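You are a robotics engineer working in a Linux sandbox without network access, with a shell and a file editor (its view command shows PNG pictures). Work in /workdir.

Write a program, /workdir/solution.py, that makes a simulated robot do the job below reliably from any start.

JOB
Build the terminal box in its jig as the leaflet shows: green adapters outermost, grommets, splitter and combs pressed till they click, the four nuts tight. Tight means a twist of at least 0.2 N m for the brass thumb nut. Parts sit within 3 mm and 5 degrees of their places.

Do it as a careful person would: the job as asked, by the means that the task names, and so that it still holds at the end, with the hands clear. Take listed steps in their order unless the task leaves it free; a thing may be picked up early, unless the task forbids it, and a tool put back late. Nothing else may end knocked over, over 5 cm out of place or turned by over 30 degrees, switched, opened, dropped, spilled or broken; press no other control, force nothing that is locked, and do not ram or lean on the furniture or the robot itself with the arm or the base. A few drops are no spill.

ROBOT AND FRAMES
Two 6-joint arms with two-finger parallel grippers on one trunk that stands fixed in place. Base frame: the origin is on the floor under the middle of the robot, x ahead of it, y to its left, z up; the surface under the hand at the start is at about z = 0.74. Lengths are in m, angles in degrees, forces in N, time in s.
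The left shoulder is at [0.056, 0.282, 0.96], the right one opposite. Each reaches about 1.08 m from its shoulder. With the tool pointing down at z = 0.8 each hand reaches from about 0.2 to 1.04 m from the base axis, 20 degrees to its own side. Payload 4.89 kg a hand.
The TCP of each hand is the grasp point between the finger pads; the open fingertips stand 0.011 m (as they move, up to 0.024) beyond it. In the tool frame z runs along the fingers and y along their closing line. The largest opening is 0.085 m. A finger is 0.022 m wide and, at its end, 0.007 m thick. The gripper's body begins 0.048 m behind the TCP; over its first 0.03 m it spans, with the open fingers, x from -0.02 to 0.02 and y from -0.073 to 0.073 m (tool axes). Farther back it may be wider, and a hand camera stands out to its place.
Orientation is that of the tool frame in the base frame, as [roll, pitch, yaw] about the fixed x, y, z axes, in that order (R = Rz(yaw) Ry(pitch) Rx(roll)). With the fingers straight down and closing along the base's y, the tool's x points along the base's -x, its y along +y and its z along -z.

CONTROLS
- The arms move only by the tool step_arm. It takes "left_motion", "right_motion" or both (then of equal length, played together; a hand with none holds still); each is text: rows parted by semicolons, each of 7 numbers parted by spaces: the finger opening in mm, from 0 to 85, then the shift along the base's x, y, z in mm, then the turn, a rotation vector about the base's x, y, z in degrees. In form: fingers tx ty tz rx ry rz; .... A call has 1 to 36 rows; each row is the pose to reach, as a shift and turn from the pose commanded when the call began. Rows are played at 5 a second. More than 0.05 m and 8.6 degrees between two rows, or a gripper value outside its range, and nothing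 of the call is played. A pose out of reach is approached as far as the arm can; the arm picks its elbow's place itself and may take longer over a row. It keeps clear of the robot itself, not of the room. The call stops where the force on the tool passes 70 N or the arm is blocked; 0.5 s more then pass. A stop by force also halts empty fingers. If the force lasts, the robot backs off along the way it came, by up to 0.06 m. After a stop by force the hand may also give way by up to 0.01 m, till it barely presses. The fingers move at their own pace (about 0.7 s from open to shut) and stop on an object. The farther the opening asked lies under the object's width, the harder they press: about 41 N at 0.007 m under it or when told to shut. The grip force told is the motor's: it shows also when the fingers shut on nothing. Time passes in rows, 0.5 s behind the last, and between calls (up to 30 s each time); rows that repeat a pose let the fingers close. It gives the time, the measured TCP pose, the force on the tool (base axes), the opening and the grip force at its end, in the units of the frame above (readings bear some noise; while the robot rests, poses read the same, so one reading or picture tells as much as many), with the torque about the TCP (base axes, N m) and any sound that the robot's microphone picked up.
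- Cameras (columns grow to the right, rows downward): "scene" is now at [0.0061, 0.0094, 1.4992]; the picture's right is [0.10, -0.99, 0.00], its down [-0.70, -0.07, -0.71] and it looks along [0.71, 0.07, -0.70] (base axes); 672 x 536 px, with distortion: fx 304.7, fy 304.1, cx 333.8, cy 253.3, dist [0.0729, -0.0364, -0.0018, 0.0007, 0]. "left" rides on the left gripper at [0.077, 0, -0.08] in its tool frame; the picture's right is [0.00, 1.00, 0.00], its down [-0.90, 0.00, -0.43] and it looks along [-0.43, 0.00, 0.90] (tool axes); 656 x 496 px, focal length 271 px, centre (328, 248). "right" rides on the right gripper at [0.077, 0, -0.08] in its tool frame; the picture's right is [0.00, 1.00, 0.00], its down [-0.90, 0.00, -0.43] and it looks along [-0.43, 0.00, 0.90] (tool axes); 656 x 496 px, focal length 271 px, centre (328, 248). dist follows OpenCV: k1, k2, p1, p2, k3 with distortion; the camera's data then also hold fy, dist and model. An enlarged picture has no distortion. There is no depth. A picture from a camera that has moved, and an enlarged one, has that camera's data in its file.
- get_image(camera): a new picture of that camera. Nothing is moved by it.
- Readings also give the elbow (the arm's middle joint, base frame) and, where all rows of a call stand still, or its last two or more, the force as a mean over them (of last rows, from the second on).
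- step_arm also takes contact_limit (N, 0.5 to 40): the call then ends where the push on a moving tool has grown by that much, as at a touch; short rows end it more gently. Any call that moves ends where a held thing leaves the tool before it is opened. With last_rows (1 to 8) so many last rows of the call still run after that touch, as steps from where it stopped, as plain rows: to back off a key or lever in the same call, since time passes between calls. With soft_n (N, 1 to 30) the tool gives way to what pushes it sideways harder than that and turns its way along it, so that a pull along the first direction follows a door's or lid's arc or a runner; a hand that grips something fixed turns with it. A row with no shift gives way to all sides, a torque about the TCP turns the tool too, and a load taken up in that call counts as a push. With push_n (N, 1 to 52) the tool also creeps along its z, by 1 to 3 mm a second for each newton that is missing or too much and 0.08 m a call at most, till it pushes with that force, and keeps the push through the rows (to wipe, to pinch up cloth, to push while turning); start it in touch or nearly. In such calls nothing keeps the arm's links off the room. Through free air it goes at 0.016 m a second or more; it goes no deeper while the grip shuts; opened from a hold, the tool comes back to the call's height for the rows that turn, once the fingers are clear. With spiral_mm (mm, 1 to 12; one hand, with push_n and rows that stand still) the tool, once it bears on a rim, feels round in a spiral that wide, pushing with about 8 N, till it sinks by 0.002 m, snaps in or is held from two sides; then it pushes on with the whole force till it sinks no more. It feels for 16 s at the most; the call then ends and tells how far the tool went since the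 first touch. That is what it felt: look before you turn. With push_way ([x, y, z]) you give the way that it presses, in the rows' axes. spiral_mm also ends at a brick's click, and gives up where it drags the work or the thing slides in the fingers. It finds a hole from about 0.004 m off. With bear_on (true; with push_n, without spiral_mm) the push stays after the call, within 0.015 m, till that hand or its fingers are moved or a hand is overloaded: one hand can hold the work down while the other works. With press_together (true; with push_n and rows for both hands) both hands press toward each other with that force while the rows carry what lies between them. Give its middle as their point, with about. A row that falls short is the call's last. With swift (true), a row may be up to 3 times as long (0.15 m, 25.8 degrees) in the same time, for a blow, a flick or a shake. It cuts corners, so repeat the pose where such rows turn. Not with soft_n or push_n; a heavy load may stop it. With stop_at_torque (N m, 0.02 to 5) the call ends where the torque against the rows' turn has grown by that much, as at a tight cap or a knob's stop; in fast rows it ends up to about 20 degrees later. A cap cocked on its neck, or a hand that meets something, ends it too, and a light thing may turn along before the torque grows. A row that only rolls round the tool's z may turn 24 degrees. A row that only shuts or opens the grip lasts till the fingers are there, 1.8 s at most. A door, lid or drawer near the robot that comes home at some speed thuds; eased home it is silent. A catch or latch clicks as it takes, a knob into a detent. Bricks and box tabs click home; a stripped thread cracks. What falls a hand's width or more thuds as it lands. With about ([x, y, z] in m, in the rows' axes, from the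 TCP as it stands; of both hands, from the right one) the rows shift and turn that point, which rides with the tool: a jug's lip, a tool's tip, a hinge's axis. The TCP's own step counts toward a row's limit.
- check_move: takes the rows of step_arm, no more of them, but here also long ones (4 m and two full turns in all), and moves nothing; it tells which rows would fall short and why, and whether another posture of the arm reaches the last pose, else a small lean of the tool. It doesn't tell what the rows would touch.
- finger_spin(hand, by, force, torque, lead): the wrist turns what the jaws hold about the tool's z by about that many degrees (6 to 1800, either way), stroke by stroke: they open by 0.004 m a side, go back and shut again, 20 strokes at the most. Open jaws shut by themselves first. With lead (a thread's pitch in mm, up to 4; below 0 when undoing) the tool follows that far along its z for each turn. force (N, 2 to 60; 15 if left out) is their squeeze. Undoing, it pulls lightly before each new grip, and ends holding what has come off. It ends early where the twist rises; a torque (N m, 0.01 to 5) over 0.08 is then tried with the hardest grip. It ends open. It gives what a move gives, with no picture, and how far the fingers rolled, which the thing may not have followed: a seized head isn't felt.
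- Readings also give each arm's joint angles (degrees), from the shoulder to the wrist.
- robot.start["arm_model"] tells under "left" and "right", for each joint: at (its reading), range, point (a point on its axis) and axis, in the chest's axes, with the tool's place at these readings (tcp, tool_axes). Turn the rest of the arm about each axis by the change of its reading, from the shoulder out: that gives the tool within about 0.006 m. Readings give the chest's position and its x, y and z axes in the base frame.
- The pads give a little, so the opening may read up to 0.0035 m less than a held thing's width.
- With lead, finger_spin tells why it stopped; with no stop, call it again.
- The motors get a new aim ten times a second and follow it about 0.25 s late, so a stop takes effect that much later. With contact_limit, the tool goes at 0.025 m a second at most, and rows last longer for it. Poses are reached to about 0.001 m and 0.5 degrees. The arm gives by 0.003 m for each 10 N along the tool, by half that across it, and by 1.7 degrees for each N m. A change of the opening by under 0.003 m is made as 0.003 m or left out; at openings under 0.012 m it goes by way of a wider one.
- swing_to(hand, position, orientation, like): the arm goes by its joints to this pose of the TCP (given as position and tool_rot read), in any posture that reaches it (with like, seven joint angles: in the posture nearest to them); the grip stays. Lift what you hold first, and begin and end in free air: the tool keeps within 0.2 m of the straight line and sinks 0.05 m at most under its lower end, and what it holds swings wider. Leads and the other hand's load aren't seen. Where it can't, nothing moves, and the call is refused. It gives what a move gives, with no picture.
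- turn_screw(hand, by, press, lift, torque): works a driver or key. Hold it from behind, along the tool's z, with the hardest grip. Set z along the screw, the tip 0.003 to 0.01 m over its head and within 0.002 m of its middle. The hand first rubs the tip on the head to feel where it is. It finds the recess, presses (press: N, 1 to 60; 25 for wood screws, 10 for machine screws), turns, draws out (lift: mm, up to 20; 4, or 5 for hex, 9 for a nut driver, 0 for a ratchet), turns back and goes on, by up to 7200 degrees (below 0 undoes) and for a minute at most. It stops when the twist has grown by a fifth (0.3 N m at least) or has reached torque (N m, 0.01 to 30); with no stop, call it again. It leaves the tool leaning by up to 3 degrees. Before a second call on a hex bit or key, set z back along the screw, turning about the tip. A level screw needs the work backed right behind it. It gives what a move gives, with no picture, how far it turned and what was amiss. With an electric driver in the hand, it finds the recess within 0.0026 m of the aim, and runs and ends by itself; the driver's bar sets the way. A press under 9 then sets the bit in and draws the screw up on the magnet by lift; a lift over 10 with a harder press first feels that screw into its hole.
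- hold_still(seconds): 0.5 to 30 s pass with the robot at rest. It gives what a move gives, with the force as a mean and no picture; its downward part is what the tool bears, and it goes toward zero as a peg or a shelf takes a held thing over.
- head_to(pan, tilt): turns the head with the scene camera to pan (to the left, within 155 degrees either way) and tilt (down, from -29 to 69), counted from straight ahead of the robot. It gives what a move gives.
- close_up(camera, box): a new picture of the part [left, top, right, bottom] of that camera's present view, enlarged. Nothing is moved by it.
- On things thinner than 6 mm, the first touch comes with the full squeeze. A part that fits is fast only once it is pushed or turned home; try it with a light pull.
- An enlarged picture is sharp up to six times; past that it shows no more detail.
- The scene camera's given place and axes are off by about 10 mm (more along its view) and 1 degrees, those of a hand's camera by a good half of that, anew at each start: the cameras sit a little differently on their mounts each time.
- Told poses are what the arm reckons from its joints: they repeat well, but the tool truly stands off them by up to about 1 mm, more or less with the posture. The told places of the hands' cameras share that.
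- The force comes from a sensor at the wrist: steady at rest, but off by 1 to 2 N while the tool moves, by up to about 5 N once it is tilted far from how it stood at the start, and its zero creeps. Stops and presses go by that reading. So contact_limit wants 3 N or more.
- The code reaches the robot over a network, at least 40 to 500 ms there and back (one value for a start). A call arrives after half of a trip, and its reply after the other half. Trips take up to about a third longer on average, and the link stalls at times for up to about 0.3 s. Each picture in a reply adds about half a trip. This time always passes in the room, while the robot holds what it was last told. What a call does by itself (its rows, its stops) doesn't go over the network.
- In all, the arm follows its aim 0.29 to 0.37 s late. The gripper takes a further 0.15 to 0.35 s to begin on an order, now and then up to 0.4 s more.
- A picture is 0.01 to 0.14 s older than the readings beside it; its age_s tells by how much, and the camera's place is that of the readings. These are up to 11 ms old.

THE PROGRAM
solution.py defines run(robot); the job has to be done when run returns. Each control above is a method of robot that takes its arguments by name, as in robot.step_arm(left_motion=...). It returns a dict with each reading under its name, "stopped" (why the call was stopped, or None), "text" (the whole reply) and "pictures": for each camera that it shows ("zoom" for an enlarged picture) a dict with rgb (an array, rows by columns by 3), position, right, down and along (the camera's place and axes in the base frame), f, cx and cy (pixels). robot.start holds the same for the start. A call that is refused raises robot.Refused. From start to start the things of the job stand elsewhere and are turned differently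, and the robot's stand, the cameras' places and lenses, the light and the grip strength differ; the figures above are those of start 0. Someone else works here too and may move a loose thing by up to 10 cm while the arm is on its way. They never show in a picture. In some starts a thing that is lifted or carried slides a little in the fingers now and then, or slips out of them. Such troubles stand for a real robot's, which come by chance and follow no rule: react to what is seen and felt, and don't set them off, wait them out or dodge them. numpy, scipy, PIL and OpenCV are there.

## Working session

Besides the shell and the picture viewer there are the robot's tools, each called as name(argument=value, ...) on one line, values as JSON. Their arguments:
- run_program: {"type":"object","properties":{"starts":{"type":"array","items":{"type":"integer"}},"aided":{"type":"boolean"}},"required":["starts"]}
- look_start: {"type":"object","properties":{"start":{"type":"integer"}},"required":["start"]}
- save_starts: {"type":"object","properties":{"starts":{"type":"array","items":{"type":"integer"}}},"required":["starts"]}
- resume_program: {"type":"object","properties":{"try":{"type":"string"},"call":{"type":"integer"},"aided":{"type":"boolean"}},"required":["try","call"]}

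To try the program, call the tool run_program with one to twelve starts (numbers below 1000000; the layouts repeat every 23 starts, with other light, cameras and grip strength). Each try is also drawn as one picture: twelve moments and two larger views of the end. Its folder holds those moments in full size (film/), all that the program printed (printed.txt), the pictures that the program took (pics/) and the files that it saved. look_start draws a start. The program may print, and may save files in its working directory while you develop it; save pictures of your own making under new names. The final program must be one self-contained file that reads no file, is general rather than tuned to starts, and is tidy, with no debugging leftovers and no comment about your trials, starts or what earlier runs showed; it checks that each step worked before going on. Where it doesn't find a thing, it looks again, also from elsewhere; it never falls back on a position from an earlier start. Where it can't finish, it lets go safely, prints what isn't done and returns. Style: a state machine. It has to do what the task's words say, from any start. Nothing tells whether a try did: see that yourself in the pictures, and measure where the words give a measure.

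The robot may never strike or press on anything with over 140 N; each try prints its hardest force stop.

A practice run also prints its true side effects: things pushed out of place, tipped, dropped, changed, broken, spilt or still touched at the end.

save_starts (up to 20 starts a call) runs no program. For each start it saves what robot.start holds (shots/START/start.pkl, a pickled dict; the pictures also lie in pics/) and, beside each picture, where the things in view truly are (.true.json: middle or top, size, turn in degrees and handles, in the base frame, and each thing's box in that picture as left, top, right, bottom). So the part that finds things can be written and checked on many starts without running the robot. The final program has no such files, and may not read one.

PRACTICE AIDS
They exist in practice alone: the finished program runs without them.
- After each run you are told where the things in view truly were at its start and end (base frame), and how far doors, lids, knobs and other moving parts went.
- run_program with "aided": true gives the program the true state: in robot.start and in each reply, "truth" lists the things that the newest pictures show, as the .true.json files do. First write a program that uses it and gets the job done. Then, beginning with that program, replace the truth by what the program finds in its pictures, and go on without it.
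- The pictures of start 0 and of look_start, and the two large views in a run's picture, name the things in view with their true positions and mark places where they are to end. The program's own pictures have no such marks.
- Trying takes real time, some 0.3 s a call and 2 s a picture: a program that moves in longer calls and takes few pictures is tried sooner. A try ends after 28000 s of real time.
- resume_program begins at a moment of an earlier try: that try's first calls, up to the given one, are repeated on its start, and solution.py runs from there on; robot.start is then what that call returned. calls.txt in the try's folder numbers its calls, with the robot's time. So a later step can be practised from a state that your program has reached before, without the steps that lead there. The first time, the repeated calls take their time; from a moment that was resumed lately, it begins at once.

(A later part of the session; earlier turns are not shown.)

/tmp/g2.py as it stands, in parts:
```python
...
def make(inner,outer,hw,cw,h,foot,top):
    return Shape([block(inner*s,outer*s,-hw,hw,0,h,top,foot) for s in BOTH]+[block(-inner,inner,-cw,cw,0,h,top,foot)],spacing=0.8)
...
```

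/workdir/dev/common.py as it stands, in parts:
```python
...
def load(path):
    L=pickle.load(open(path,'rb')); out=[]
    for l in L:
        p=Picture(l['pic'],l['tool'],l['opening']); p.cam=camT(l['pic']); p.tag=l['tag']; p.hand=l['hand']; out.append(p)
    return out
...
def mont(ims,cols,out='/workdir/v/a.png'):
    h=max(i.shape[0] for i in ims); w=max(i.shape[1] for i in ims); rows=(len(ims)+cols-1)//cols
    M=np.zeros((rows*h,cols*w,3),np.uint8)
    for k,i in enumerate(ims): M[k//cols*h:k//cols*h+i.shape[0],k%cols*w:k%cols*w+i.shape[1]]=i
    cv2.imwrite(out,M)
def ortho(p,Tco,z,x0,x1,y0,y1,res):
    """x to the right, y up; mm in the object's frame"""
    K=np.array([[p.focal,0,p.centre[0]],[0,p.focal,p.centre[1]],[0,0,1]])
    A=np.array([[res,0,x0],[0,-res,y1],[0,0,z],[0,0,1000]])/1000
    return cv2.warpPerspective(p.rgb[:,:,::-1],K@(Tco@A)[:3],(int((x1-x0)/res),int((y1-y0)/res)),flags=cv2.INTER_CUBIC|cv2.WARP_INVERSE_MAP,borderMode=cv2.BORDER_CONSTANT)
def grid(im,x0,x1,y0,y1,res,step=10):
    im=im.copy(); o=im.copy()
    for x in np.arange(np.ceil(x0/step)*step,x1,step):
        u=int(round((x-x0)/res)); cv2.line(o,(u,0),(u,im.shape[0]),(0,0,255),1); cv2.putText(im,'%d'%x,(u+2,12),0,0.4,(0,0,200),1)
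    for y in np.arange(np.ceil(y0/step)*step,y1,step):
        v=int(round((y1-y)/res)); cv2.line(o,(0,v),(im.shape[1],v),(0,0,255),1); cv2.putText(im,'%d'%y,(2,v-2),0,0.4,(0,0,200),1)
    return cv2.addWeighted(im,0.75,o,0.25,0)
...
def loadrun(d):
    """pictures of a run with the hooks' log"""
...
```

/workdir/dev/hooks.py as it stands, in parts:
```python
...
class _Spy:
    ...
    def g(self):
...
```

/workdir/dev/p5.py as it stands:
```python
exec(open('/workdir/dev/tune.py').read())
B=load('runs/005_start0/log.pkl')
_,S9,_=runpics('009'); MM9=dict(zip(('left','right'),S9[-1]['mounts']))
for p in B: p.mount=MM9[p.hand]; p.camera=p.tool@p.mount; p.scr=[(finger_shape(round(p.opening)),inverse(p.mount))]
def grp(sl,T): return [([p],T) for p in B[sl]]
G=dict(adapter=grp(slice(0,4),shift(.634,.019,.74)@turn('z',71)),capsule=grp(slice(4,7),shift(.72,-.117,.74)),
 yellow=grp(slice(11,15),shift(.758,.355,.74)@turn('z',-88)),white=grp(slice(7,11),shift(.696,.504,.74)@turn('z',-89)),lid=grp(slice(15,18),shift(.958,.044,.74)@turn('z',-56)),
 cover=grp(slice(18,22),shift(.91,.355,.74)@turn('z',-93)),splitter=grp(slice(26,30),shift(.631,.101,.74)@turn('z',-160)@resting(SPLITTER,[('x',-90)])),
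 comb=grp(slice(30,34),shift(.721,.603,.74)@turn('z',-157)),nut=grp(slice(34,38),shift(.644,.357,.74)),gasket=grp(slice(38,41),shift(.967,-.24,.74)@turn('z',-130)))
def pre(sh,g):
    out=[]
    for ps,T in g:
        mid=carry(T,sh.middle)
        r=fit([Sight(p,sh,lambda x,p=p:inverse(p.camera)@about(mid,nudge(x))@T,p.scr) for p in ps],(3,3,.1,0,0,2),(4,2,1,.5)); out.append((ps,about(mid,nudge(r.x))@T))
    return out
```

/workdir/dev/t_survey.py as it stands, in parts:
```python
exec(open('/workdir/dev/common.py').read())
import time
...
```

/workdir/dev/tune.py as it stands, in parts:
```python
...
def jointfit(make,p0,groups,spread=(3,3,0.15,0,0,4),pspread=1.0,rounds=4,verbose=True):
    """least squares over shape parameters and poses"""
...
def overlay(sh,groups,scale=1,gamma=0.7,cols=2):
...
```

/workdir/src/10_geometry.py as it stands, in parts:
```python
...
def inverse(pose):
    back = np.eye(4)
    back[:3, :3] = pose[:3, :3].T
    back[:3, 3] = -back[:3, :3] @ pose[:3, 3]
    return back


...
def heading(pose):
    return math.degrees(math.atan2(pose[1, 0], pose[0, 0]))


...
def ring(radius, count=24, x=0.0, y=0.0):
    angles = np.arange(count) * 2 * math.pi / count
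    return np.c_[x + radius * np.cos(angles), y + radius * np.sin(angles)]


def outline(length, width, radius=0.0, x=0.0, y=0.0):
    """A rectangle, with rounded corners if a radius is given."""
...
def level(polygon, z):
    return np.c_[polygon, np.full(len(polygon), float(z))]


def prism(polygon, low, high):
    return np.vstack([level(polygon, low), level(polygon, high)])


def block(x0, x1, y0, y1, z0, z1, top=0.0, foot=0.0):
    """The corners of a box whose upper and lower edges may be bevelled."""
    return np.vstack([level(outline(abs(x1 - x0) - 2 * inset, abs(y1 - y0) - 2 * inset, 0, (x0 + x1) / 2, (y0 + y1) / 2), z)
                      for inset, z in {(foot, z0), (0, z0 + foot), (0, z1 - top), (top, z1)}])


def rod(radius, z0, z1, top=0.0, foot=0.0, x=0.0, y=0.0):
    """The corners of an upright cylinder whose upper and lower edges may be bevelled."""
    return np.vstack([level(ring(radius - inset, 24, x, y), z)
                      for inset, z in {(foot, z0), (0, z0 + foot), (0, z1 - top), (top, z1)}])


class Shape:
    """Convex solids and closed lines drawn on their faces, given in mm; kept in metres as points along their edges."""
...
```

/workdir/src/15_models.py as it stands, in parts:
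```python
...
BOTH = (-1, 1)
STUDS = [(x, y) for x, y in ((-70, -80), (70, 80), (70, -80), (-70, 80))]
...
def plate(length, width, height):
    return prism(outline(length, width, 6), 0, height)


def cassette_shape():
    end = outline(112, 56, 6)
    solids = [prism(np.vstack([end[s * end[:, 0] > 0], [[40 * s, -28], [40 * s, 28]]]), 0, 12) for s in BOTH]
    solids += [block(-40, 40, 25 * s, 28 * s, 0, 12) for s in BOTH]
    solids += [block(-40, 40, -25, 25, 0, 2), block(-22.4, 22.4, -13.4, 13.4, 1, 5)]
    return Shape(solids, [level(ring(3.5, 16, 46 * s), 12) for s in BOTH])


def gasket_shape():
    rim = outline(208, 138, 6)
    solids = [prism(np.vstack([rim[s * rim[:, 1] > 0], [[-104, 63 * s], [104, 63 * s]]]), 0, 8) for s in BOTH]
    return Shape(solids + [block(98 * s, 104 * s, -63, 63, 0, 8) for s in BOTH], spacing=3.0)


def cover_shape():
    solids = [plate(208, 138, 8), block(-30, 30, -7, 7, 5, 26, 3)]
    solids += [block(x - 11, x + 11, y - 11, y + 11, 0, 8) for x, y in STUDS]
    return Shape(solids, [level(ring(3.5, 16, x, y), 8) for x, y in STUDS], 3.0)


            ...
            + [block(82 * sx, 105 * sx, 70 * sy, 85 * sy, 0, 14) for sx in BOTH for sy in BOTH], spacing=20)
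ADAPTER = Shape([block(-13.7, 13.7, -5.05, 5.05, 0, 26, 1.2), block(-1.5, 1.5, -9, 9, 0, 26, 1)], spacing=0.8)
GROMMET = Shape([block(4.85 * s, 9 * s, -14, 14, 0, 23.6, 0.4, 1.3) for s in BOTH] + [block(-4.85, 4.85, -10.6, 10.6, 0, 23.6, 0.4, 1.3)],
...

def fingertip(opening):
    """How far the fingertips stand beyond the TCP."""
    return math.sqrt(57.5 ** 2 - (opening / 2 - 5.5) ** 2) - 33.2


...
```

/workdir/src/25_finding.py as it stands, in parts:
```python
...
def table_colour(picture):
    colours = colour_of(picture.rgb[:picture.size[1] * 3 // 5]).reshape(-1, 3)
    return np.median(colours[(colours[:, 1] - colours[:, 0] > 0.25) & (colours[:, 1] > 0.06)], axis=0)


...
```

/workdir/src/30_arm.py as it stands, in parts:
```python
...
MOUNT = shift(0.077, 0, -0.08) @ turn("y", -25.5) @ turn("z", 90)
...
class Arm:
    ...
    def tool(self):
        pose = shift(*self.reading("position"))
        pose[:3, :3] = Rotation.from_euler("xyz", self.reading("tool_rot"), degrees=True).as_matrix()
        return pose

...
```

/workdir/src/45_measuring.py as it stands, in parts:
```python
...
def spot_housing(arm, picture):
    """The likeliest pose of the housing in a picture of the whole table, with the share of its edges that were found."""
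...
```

View /workdir/v/a.png

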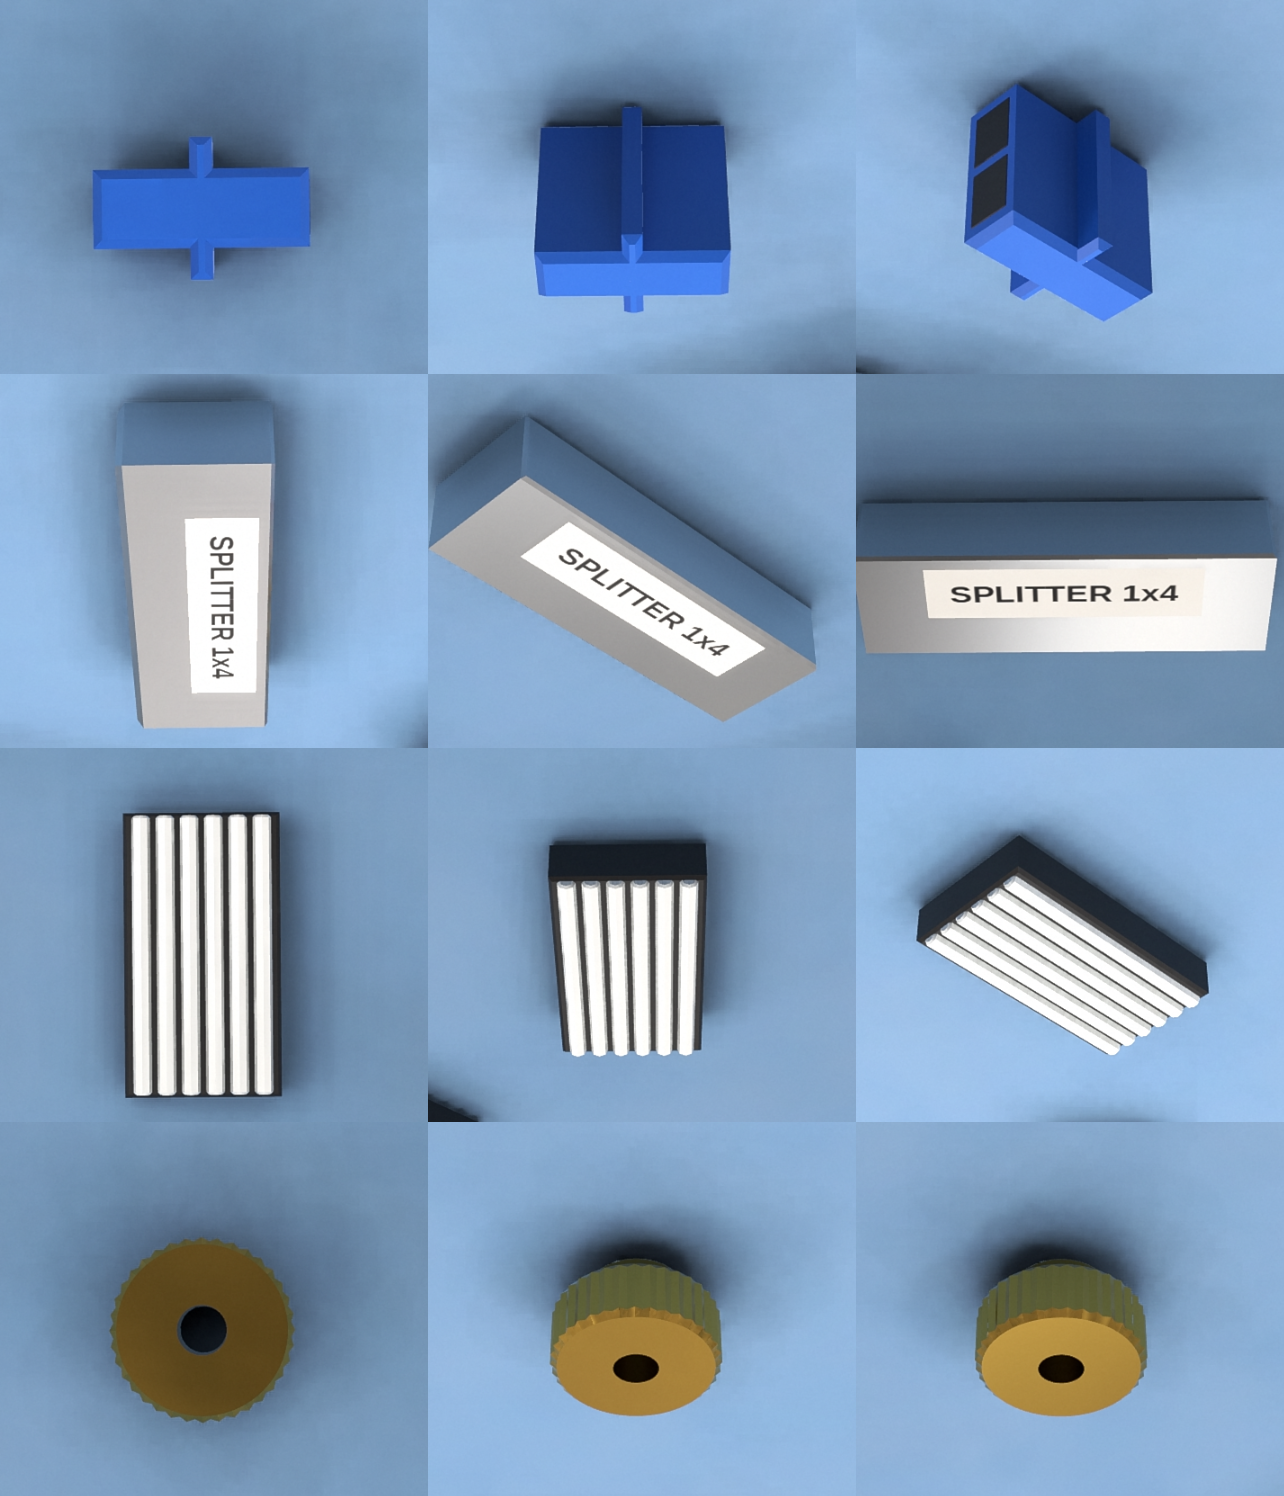

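```bash
cd /workdir && cat > /tmp/g.py <<'E'
exec(open('/workdir/dev/p5.py').read())
out=[]
def do(name,make,p0,pick=(0,1,2)):
    print(name); g=pre(make(*p0),G[name]); p,g=jointfit(make,p0,g,spread=(.4,.4,.15,0,0,.3),verbose=False); 
    sh=make(*p); p,g=jointfit(make,p,g,spread=(.4,.4,.15,0,0,.3),rounds=1)
    overlay(make(*p),[g[i] for i in pick],1,0.8,3); out.append(np.hstack([cv2.imread('/workdir/v/a.png')[50:-50,k*656+110:k*656+546] for k in range(3)]))
do('adapter',lambda l,w,h,t,f,fx,fy,ft:Shape([block(-l,l,-w,w,0,h,t,f),block(-fx,fx,-fy,fy,0,h,ft,ft)],spacing=.8),[13.6,5,26,1.2,1.2,1.5,9,1.2])
do('splitter',lambda l,w,h,t,f,a,z0,z1:Shape([block(-l,l,-w,w,0,h,t,f)],[np.array([[-a,-w,z0],[a,-w,z0],[a,-w,z1],[-a,-w,z1]])[::-1]*1][:0]+[np.array([[x,-w,z] for x,z in outline(2*a,z1-z0,0,0,(z0+z1)/2)])],1),[30,6,21,.6,1.2,20,9,19],(1,2,3))
do('comb',lambda l,w,h,f,sl,sw,sh:Shape([block(-l,l,-w,w,0,h,0,f),block(-sl,sl,-sw,sw,h-1,sh)],spacing=1),[20,11,7,1,19,9.7,8])
do('nut',lambda r,z0,z1,t,hr,cr:Shape([rod(r,z0,z1,t),rod(cr,0,z0+1)],[level(ring(hr,16),z1)],1),[12.3,5,15,.8,3.2,7])
mont(out,1)
E
timeout 550 python3 -u /tmp/g.py
```

```text
adapter
p [13.72  5.03 26.11  1.22  1.18  1.46  9.01  1.02] +- [0.02 0.02 0.09 0.02 0.11 0.02 0.03 0.04] sup [0.66 0.88 0.84 0.88]
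    [ 0.    0.   -0.01  0.    0.    0.01]
    [-0.05  0.02  0.04  0.    0.    0.01]
    [ 0.01  0.   -0.01  0.    0.   -0.05]
    [ 0.    0.01 -0.01  0.    0.    0.01]
splitter
p [30.05  5.97 19.86  0.01  0.04 20.01  8.5  19.82] +- [0.04 0.02 0.03 0.04 0.03 0.07 0.04 0.08] sup [0.7  0.67 0.51 0.83]
    [ 0.06 -0.07  0.2   0.    0.   -0.  ]
    [ 0.25 -0.19 -0.12  0.    0.   -0.05]
    [ 0.01 -0.14  0.08  0.    0.    0.05]
    [ 0.2  -0.53 -0.15  0.    0.    0.  ]
comb
p [19.68 10.93  7.36  0.89 19.62  9.85  7.89] +- [0.04 0.03 0.21 0.22 0.04 0.02 0.21] sup [0.87 0.76 0.69 0.61]
    [ 0.01  0.   -0.05  0.    0.   -0.  ]
    [ 0.01  0.01  0.08  0.    0.   -0.  ]
    [-0.06  0.2   0.07  0.    0.    0.02]
    [ 0.02 -0.02 -0.09  0.    0.    0.05]
nut
p [12.39  5.87 15.01  0.85  3.29  7.26] +- [0.02 0.2  0.18 0.03 0.04 0.2 ] sup [0.78 0.83 0.87 0.81]
    [-0.02  0.01 -0.1   0.    0.    0.  ]
    [-0.11 -0.    0.07  0.    0.   -0.  ]
    [-0.03  0.03  0.02  0.    0.   -0.  ]
    [ 0.    0.03  0.01  0.    0.   -0.  ]
```

View /workdir/v/a.png

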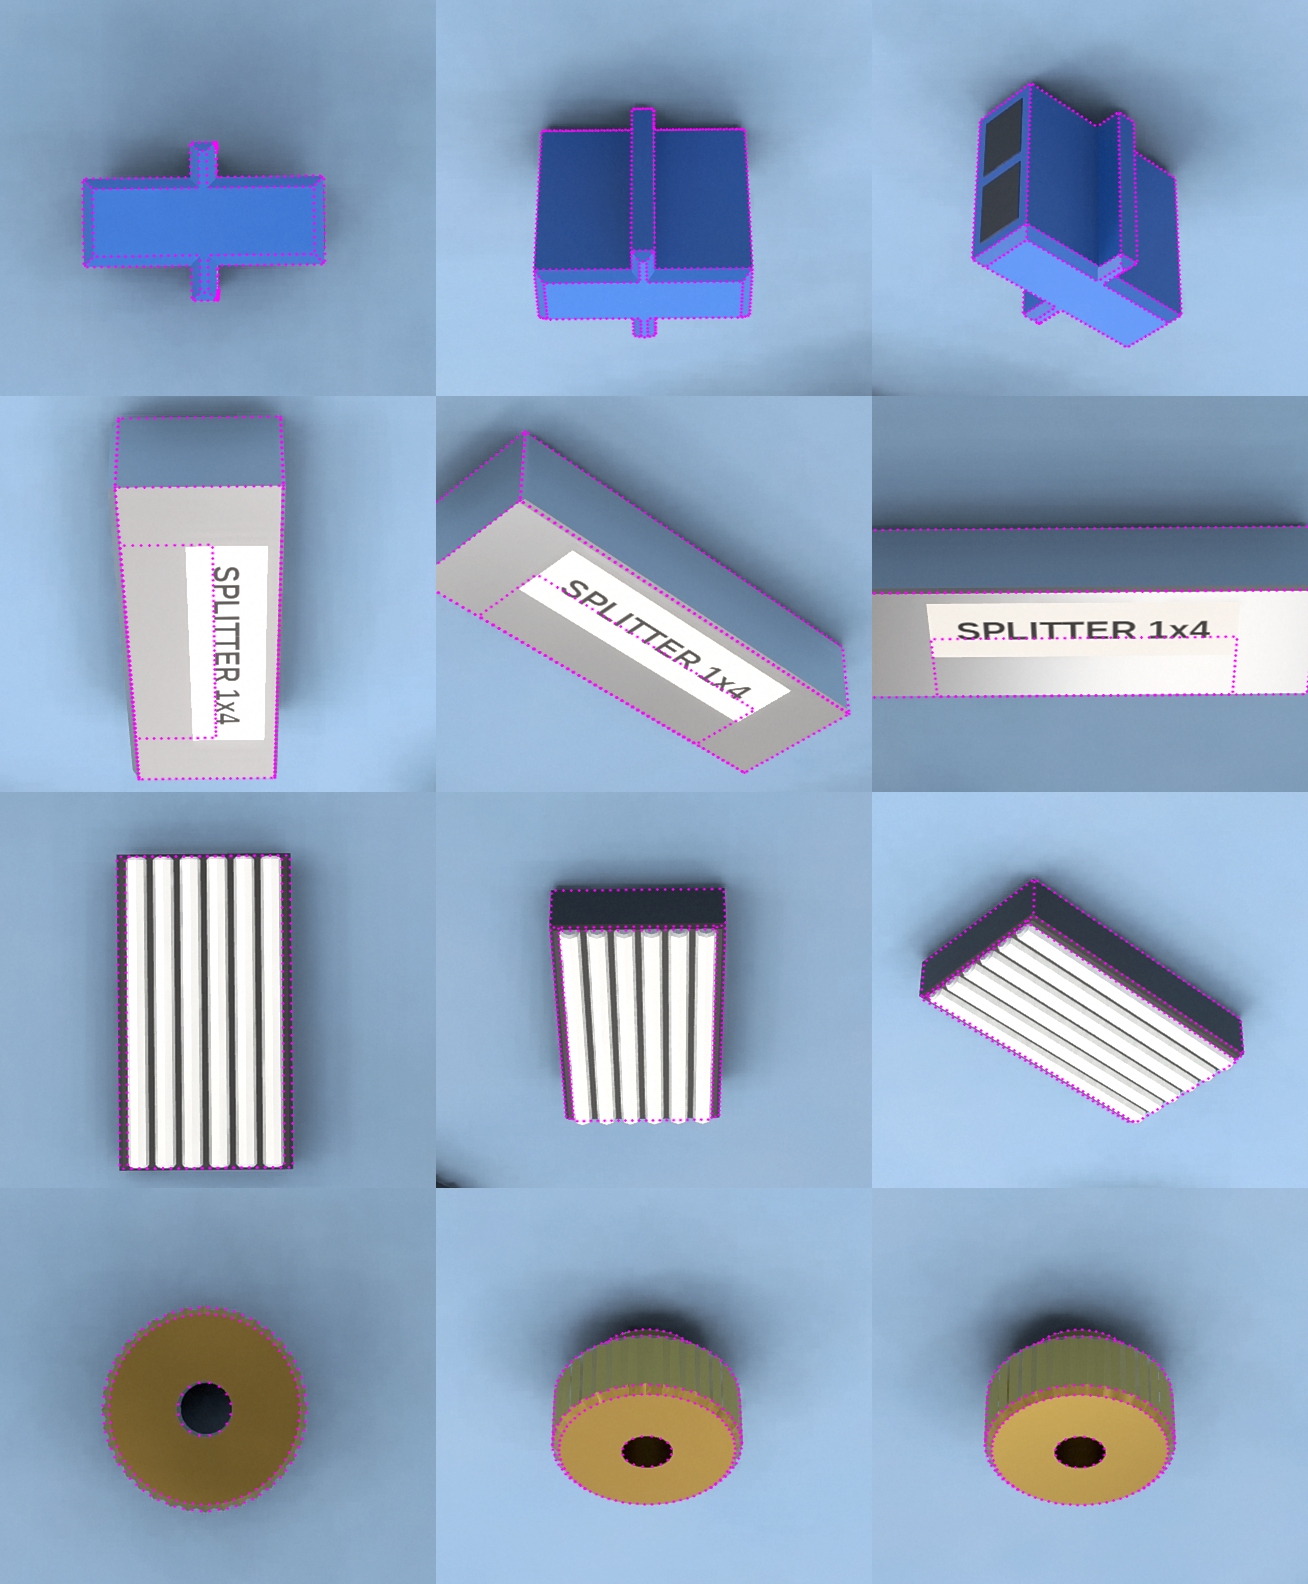

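```bash
cd /workdir && sed -i "s/turn('z',-160)@resting/turn('z',20)@resting/" dev/p5.py && cat > /tmp/g.py <<'E'
exec(open('/workdir/dev/p5.py').read())
out=[]
def do(name,make,p0,pick=(0,1,2)):
    print(name); g=pre(make(*p0),G[name]); p,g=jointfit(make,p0,g,spread=(.4,.4,.15,0,0,.3),verbose=False); 
    sh=make(*p); p,g=jointfit(make,p,g,spread=(.4,.4,.15,0,0,.3),rounds=1)
    overlay(make(*p),[g[i] for i in pick],2/3,0.8,3); out.append(cv2.imread('/workdir/v/a.png'))
do('splitter',lambda l,w,h,f,a,z0,z1:Shape([block(-l,l,-w,w,0,h,.4,f)],[np.array([[x,-w,z] for x,z in outline(2*a,z1-z0,0,0,(z0+z1)/2)])],1),[30,6,21,1.2,20,9.5,19.5],(1,2,3))
do('capsule',lambda r,h,t,f:Shape([rod(r,0,h,t,f)],spacing=1),[9,38,1.5,1.2])
def cas(l,w,h,r,il,iw,fl,a,b,c,hr):
    end = outline(2*l, 2*w, r)
    solids = [prism(np.vstack([end[s * end[:, 0] > 0], [[il * s, -w], [il * s, w]]]), 0, h) for s in BOTH]
    solids += [block(-il, il, iw * s, w * s, 0, h) for s in BOTH]
    solids += [block(-il, il, -iw, iw, 0, fl), block(-a, a, -b, b, 1, c)]
    return Shape(solids, [level(ring(hr, 16, 46 * s), h) for s in BOTH])
do('yellow',cas,[56,28,12,6,40,25,2,22.4,13.4,5,3.5])
do('lid',lambda l,w,h,r,hr:Shape([prism(outline(2*l,2*w,r),0,h)], [level(ring(hr, 16, 46 * s), h) for s in BOTH]),[56,28,8,6,3.5])
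mont(out,1)
E
timeout 550 python3 -u /tmp/g.py
```

```text
splitter
p [30.04  6.02 21.05  1.03 20.02  8.9  18.97] +- [0.03 0.02 0.07 0.08 0.04 0.08 0.08] sup [0.62 0.67 0.76 0.73]
    [-0.01  0.03 -0.02  0.    0.   -0.02]
    [-0.04 -0.01  0.06  0.    0.   -0.03]
    [-0.03  0.03  0.03  0.    0.    0.01]
    [ 0.02 -0.08 -0.06  0.    0.    0.02]
capsule
p [ 8.96 37.92  1.18  0.91] +- [0.02 0.19 0.03 0.24] sup [0.89 0.87 0.84]
    [-0.02  0.    0.01  0.    0.    0.  ]
    [ 0.01  0.   -0.    0.    0.    0.01]
    [ 0.   -0.01 -0.01  0.    0.    0.01]
yellow
p [56.08 28.09 11.9   6.38 39.92 24.93  2.   22.41 13.43  5.26  3.58] +- [0.03 0.02 0.04 0.09 0.03 0.02 1.   0.03 0.03 0.06 0.03] sup [0.96 0.88 0.84 0.89]
    [-0.    0.    0.03  0.    0.    0.  ]
    [-0.03  0.    0.03  0.    0.   -0.  ]
    [ 0.02 -0.02 -0.02  0.    0.    0.01]
    [-0.   -0.03 -0.04  0.    0.    0.  ]
lid
p [56.05 28.04  7.91  6.36  3.59] +- [0.04 0.02 0.04 0.11 0.04] sup [0.89 0.93 0.92]
    [-0.05 -0.03  0.06  0.    0.   -0.  ]
    [-0.02  0.01  0.02  0.    0.    0.  ]
    [ 0.01 -0.01 -0.05  0.    0.    0.  ]
```

View /workdir/v/a.png

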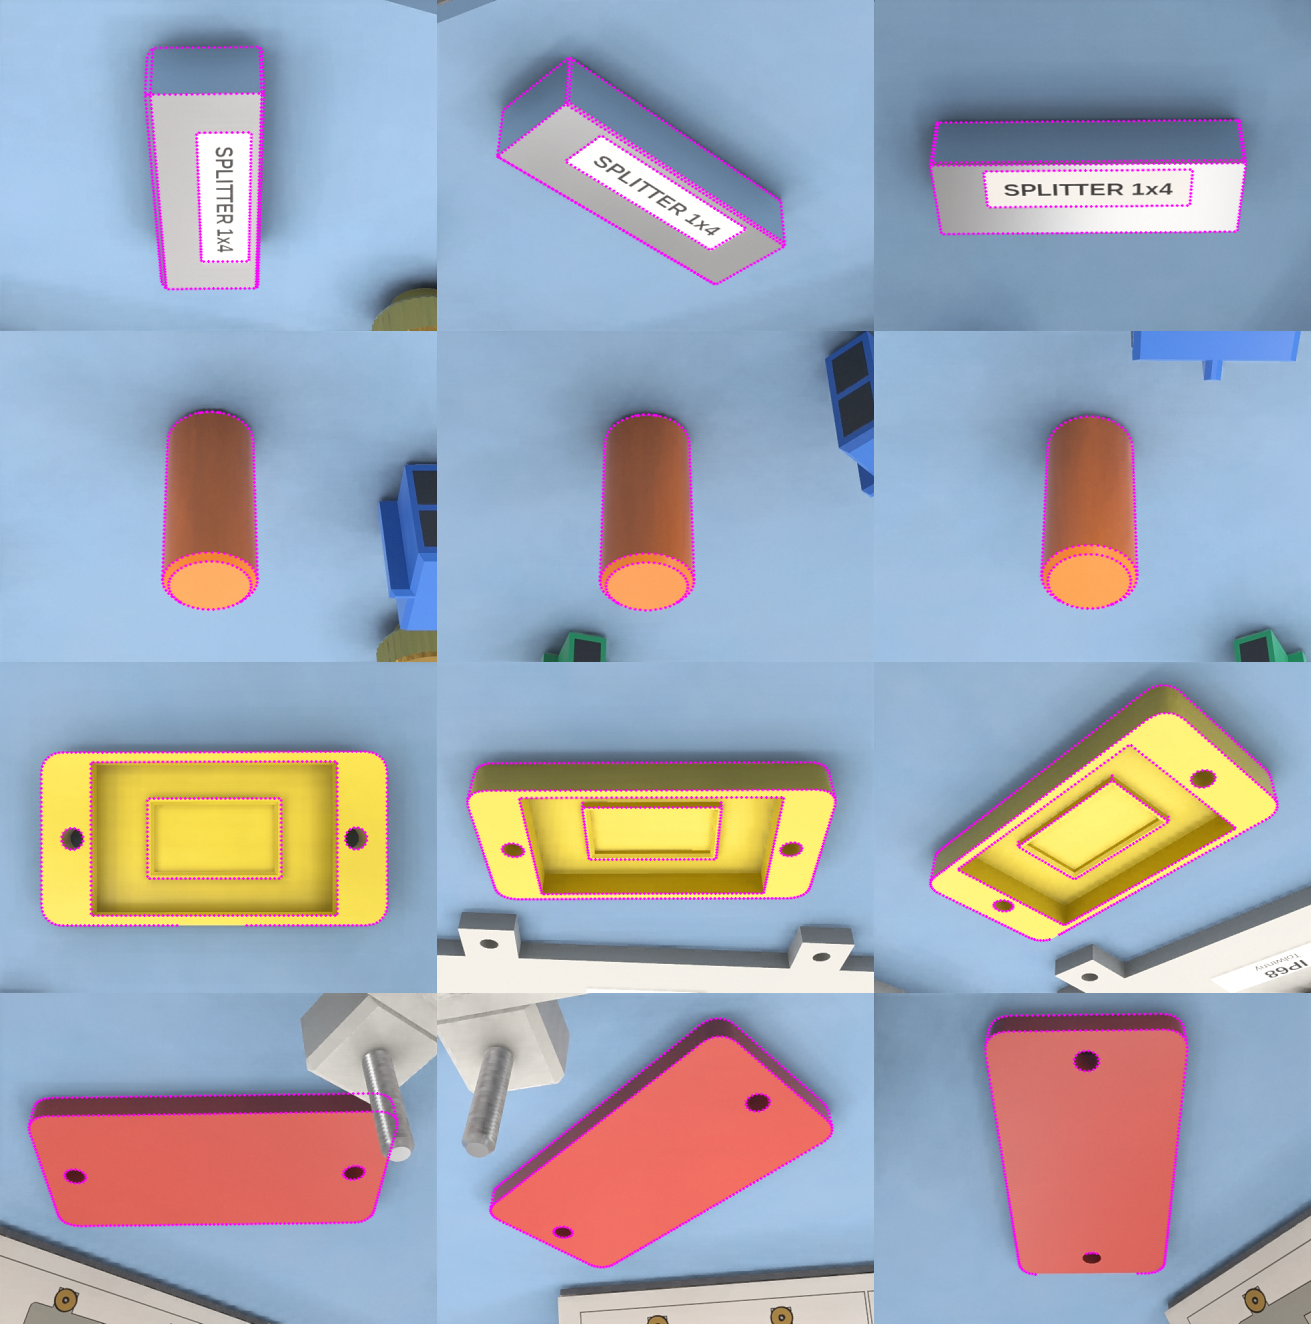

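```bash
cd /workdir && ls runs/002_start0/pics/*.png runs/003_start0/pics/*.png | tr '\n' ' '; cat runs/002_start0/solution.py | head -40
```

```text
runs/002_start0/pics/000_left.png runs/002_start0/pics/000_right.png runs/002_start0/pics/000_scene.png runs/002_start0/pics/002_scene.png runs/002_start0/pics/003_zoom.png runs/002_start0/pics/004_zoom.png runs/002_start0/pics/006_left.png runs/002_start0/pics/007_zoom.png runs/002_start0/pics/010_left.png runs/002_start0/pics/011_zoom.png runs/003_start0/pics/000_left.png runs/003_start0/pics/000_right.png runs/003_start0/pics/000_scene.png runs/003_start0/pics/003_left.png runs/003_start0/pics/006_left.png runs/003_start0/pics/007_zoom.png runs/003_start0/pics/008_zoom.png runs/003_start0/pics/009_zoom.png runs/003_start0/pics/010_zoom.png runs/003_start0/pics/011_zoom.png runs/003_start0/pics/012_zoom.png runs/003_start0/pics/013_zoom.png runs/003_start0/pics/014_zoom.png runs/003_start0/pics/016_zoom.png runs/003_start0/pics/017_zoom.png runs/003_start0/pics/018_zoom.png runs/003_start0/pics/019_zoom.png runs/003_start0/pics/020_zoom.png runs/003_start0/pics/021_zoom.png runs/003_start0/pics/022_zoom.png import numpy as np
def run(robot):
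    r=robot.swing_to(hand="left", position=[0.45,0.45,1.1], orientation=[180,0,180])
    print(r['text'])
    r=robot.get_image(camera="scene")
    print(r['text'])
    r=robot.close_up(camera="scene", box=[255,115,375,205])
    print(r['text'], {k:(v if k!='rgb' else v.shape) for k,v in r['pictures']['zoom'].items()})
    r=robot.close_up(camera="scene", box=[280,205,380,275])
    r=robot.swing_to(hand="left", position=[0.86,0.16,0.98], orientation=[180,0,180])
    r=robot.get_image(camera="left")
    print(r['text'])
    print(r.get('truth'))
    r=robot.close_up(camera="left", box=[200,40,456,240])
    r=robot.swing_to(hand="left", position=[0.88,0.2,1.0], orientation=[180,45,180])
    print(r['text'])
    r=robot.get_image(camera="left")
    r=robot.close_up(camera="left", box=[128,40,528,340])
```

```bash
cd /workdir && python3 -c "
import cv2,numpy as np
ims=[cv2.imread('runs/003_start0/pics/%03d_zoom.png'%k) for k in (16,17,18,19,20,21,22)]
ims=[cv2.resize(i,(330,250),interpolation=cv2.INTER_AREA) for i in ims+[cv2.imread('runs/003_start0/pics/%03d_zoom.png'%k) for k in range(7,15)]]
ims.append(ims[0]*0)
cv2.imwrite('v/a.png',np.vstack([np.hstack(ims[k:k+4]) for k in range(0,16,4)]))"
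```

```text
(no output)
```

View /workdir/v/a.png

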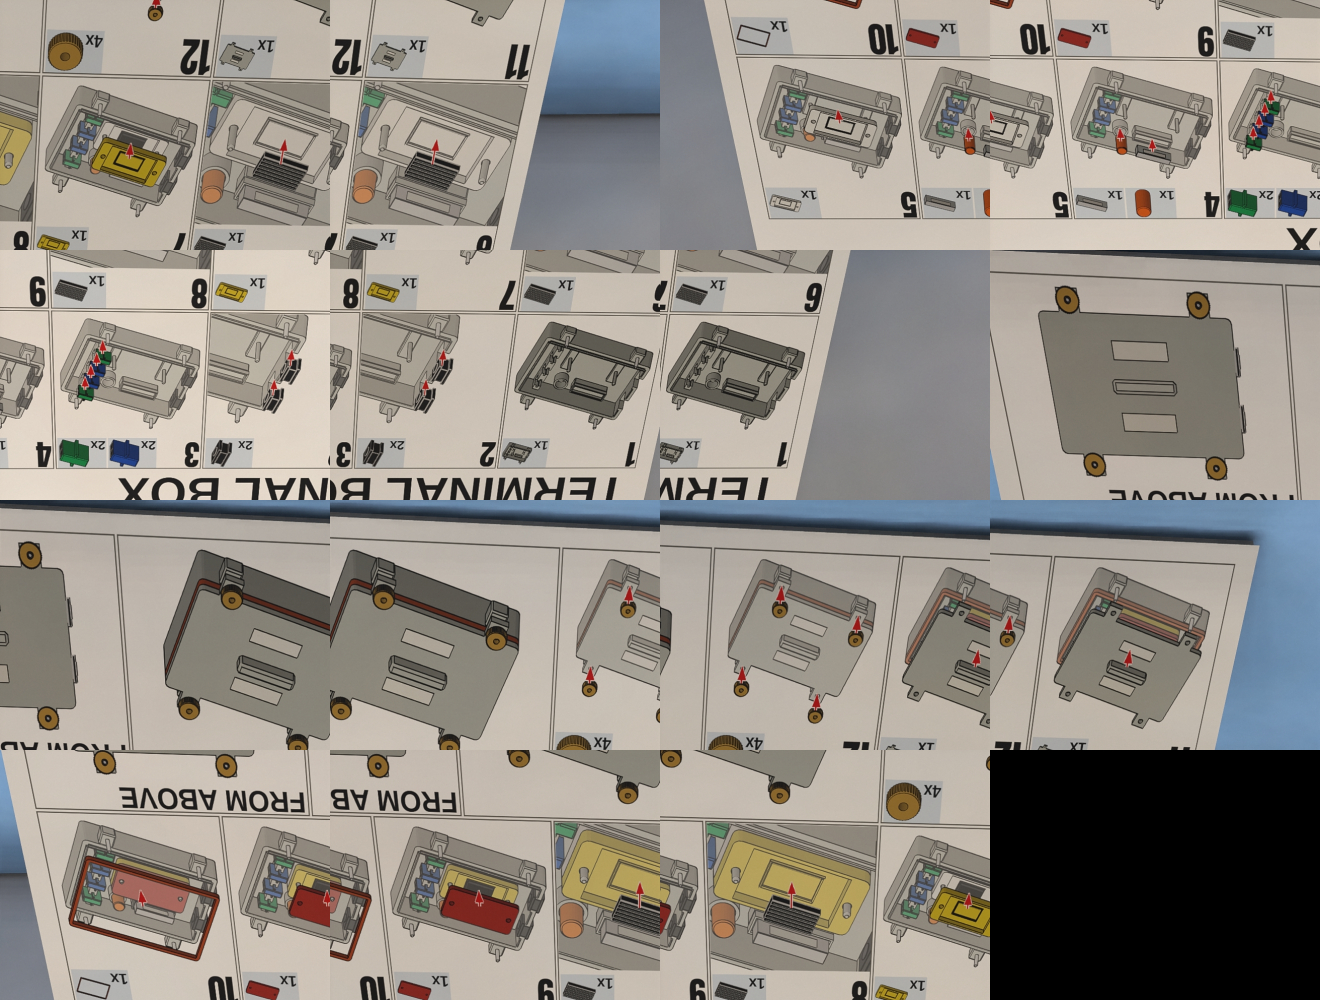

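```bash
cd /workdir && cat > /tmp/g.py <<'E'
exec(open('/workdir/dev/p5.py').read())
out=[]
def do(name,make,p0,pick=(0,1,2)):
    print(name); g=pre(make(*p0),G[name]); p,g=jointfit(make,p0,g,spread=(.4,.4,.15,0,0,.3),verbose=False); 
    sh=make(*p); p,g=jointfit(make,p,g,spread=(.4,.4,.15,0,0,.3),rounds=1)
    overlay(make(*p),[g[i] for i in pick],2/3,0.8,3); out.append(cv2.imread('/workdir/v/a.png'))
def cover(l,w,h,r,hl,hw,hh,hb,lug,hr):
    solids = [prism(outline(2*l,2*w,r),0,h), block(-hl, hl, -hw, hw, 5, hh, hb)]
    solids += [block(x - lug, x + lug, y - 13*np.sign(y), y + lug*np.sign(y), 0, h) for x, y in STUDS]
    return Shape(solids, [level(ring(hr, 16, x, y), h) for x, y in STUDS], 2.0)
do('cover',cover,[104,69,8,6,30,7,26,3,11,3.5],(0,1,2))
def gasket(l,w,h,r,il,iw):
    rim = outline(2*l, 2*w, r)
    solids = [prism(np.vstack([rim[s * rim[:, 1] > 0], [[-l, iw * s], [l, iw * s]]]), 0, h) for s in BOTH]
    return Shape(solids + [block(il * s, l * s, -iw, iw, 0, h) for s in BOTH], spacing=2.0)
do('gasket',gasket,[104,69,8,5,98.4,63.4])
mont(out,1)
E
timeout 550 python3 -u /tmp/g.py
```

```text
cover
p [104.08  69.14   7.93   6.38  29.79   7.06  25.94   3.01  11.1    3.66] +- [0.03 0.02 0.05 0.14 0.16 0.03 0.06 0.04 0.02 0.03] sup [0.87 0.86 0.78 0.83]
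    [ 0.   -0.   -0.02  0.    0.    0.  ]
    [ 0.  0. -0.  0.  0. -0.]
    [ 0.  0. -0.  0.  0. -0.]
    [ 0.    0.02 -0.03  0.    0.    0.  ]
gasket
p [104.    68.99   7.52   5.86  98.64  63.53] +- [0.05 0.04 0.03 0.18 0.05 0.05] sup [0.87 0.7  0.58]
    [ 0.   -0.    0.01  0.    0.   -0.  ]
    [ 0.02  0.   -0.01  0.    0.    0.  ]
    [ 0.    0.01  0.    0.    0.   -0.  ]
```

View /workdir/v/a.png

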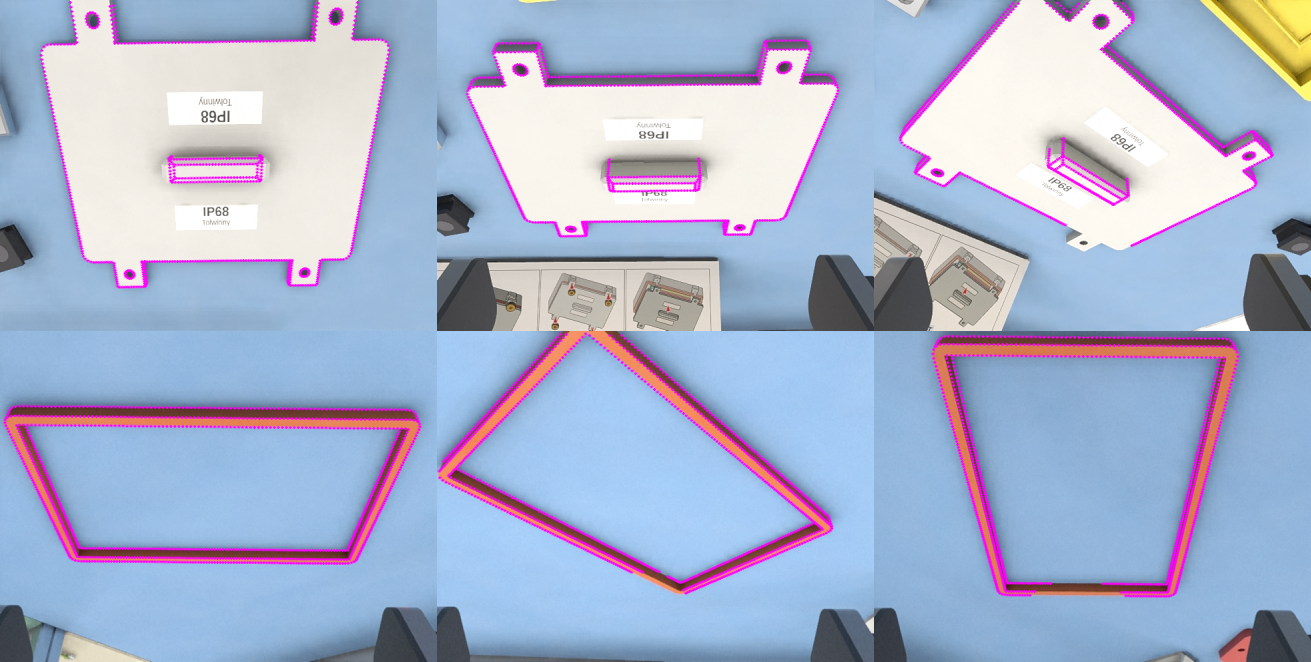

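```bash
cd /workdir && python3 - <<'E'
s=open('src/15_models.py').read()
a=s.index('ADAPTER = '); b=s.index('def fingertip')
s=s[:a]+'''ADAPTER = Shape([block(-13.7, 13.7, -5, 5, 0, 26, 1.2, 1.2), block(-1.5, 1.5, -9, 9, 0, 26, 1, 1)], spacing=0.8)
GROMMET = Shape([block(a, b, -half, half, 0, 23.6, 0.4, 1.25) for a, b, half in ((-9, -4.85, 14), (-4.85, 4.85, 10.6), (4.85, 9, 14))],
                spacing=0.8)
CAPSULE = Shape([rod(9, 0, 38, 1.2, 1.2)], spacing=1.0)
SPLITTER = Shape([block(-30, 30, -6, 6, 0, 21, 0.4, 1.1)], [np.array([[x, -6, z] for x, z in outline(40, 10, 0, 0, 14)])], 1.0)
CASSETTE = cassette_shape()
COMB = Shape([block(-19.9, 19.9, -11, 11, 0, 7.2, 0, 0.9), block(-19.5, 19.5, -9.85, 9.85, 6, 8)], spacing=1.0)
LID = Shape([plate(112, 56, 8)], [level(ring(3.6, 16, 46 * s), 8) for s in BOTH])
GASKET = gasket_shape()
COVER = cover_shape()
NUT = Shape([rod(12.4, 6, 15, 0.85), rod(7.2, 0, 7)], [level(ring(3.3, 16), 15)], 1.0)


'''+s[b:]
s=s.replace("block(-22.4, 22.4, -13.4, 13.4, 1, 5)","block(-22.4, 22.4, -13.4, 13.4, 1, 5.2)").replace("ring(3.5, 16, 46 * s), 12","ring(3.6, 16, 46 * s), 12")
s=s.replace("[[-104, 63 * s], [104, 63 * s]]]), 0, 8)","[[-104, 63.5 * s], [104, 63.5 * s]]]), 0, 7.7)").replace("block(98 * s, 104 * s, -63, 63, 0, 8)","block(98.5 * s, 104 * s, -63.5, 63.5, 0, 7.7)")
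s=s.replace("block(-30, 30, -7, 7, 5, 26, 3)","block(-33, 33, -7, 7, 5, 26, 3)").replace("block(x - 11, x + 11, y - 11, y + 11, 0, 8)","block(x - 11, x + 11, y * 60 / 80, y * 91 / 80, 0, 8)").replace("ring(3.5, 16, x, y), 8","ring(3.65, 16, x, y), 8")
open('src/15_models.py','w').write(s)
E
cat dev/t_survey.py; cat > /tmp/l.py <<'E'
exec(open('/workdir/dev/common.py').read())
ims=[]
for k in range(12):
    ps=loadrun(f'runs/006_start{k}')
    p=ps[0]; arm=Arm(None,p.hand); arm.table_colour=table_colour(p)
    b=pickle.load(open(f'dev/bench{k}.pkl','rb'))
    H=b[0] if isinstance(b,(tuple,list)) else b['housing']
    p=min(ps,key=lambda p:abs(p.tool[1,3]-H[1,3]))
    im=ortho(p,inverse(p.tool@MOUNT)@H,0,-400,400,150,350,1.2); im=grid(im,-400,400,150,350,1.2,50); cv2.putText(im,'%d %.0f %.0f %.1f'%(k,H[0,3]*1000,H[1,3]*1000,heading(H)),(30,160),0,.5,(0,0,0),1); ims.append(im)
mont(ims,2)
E
timeout 100 python3 -u /tmp/l.py
```

```text
exec(open('/workdir/dev/common.py').read())
import time
TR=pickle.load(open('dev/truth.pkl','rb'))
HK=Kind('housing',1,Shape([s/MM for s in HOUSING.solids[:8]+HOUSING.solids[-4:]+JIG.solids],spacing=20),('pale','dark'))
for s in range(12):
    P=loadrun(f'runs/006_start{s}'); t0=time.process_time(); o=[]
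    for p in P[:2]:
        cam=p.tool@N
        F=find(p,cam,table_colour(p),[(hand_shape(85),inverse(N))],list(KINDS.values())+[HK])
        for f in F:
            c=carry(f.pose,f.kind.middle)
            if c[0]>1.1 or c[1]<-0.45: continue
            if f.kind.name=='housing': o.append('H%d'%(f.score*100)); continue
            key={'green adapter':'green','blue adapter':'blue','white cassette':'white','yellow cassette':'yellow'}.get(f.kind.name,f.kind.name)
            d=min([np.linalg.norm(np.array(t['centre'][:2])-c[:2]) for t in TR[s] if key in t['name']])
            bad=d>0.025 and key!='nut'
            if bad or f.score<0.65: o.append('%s%s%d'%(f.kind.name[:3],'!' if bad else '',f.score*100))
        o.append('|')
    print(s,'%.1fs'%(time.process_time()-t0),' '.join(o))Traceback (most recent call last):
  File "/tmp/l.py", line 8, in <module>
    p=min(ps,key=lambda p:abs(p.tool[1,3]-H[1,3]))
  File "/tmp/l.py", line 8, in <lambda>
    p=min(ps,key=lambda p:abs(p.tool[1,3]-H[1,3]))
                                          ~^^^^^
TypeError: list indices must be integers or slices, not tuple
```

View /workdir/v/a.png

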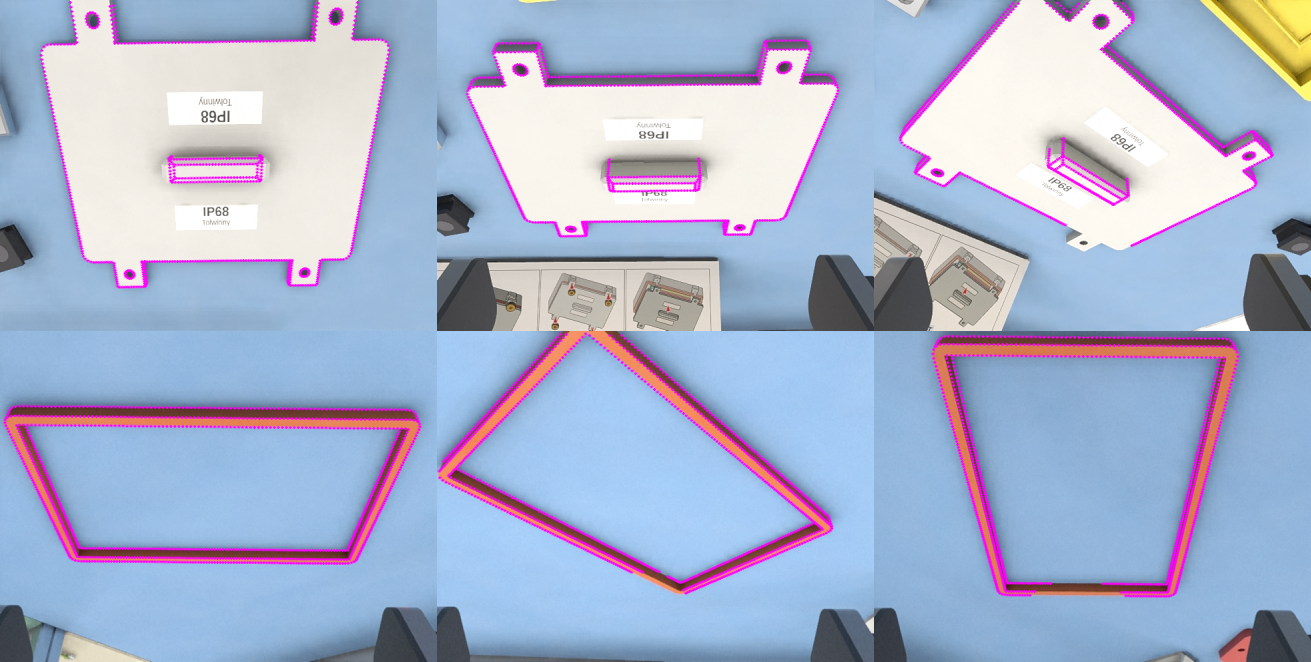

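```bash
cd /workdir && cat > /tmp/l.py <<'E'
exec(open('/workdir/dev/common.py').read())
ims=[]
for k in range(12):
    ps=loadrun(f'runs/006_start{k}')
    best=(0,None)
    for p in ps[:2]:
        arm=Arm(None,p.hand); arm.table_colour=table_colour(p); r=spot_housing(arm,p)
        if r[0]>best[0]: best=r; q=p
    H=best[1]; p=q
    im=ortho(p,inverse(p.tool@MOUNT)@H,0,-400,400,150,350,1.2); im=grid(im,-400,400,150,350,1.2,50); cv2.putText(im,'%d %.0f %.0f %.1f'%(k,H[0,3]*1000,H[1,3]*1000,heading(H)),(30,160),0,.5,(0,0,0),1); ims.append(im)
mont(ims,2)
E
timeout 300 python3 -u /tmp/l.py && echo ok
```

```text
ok
```

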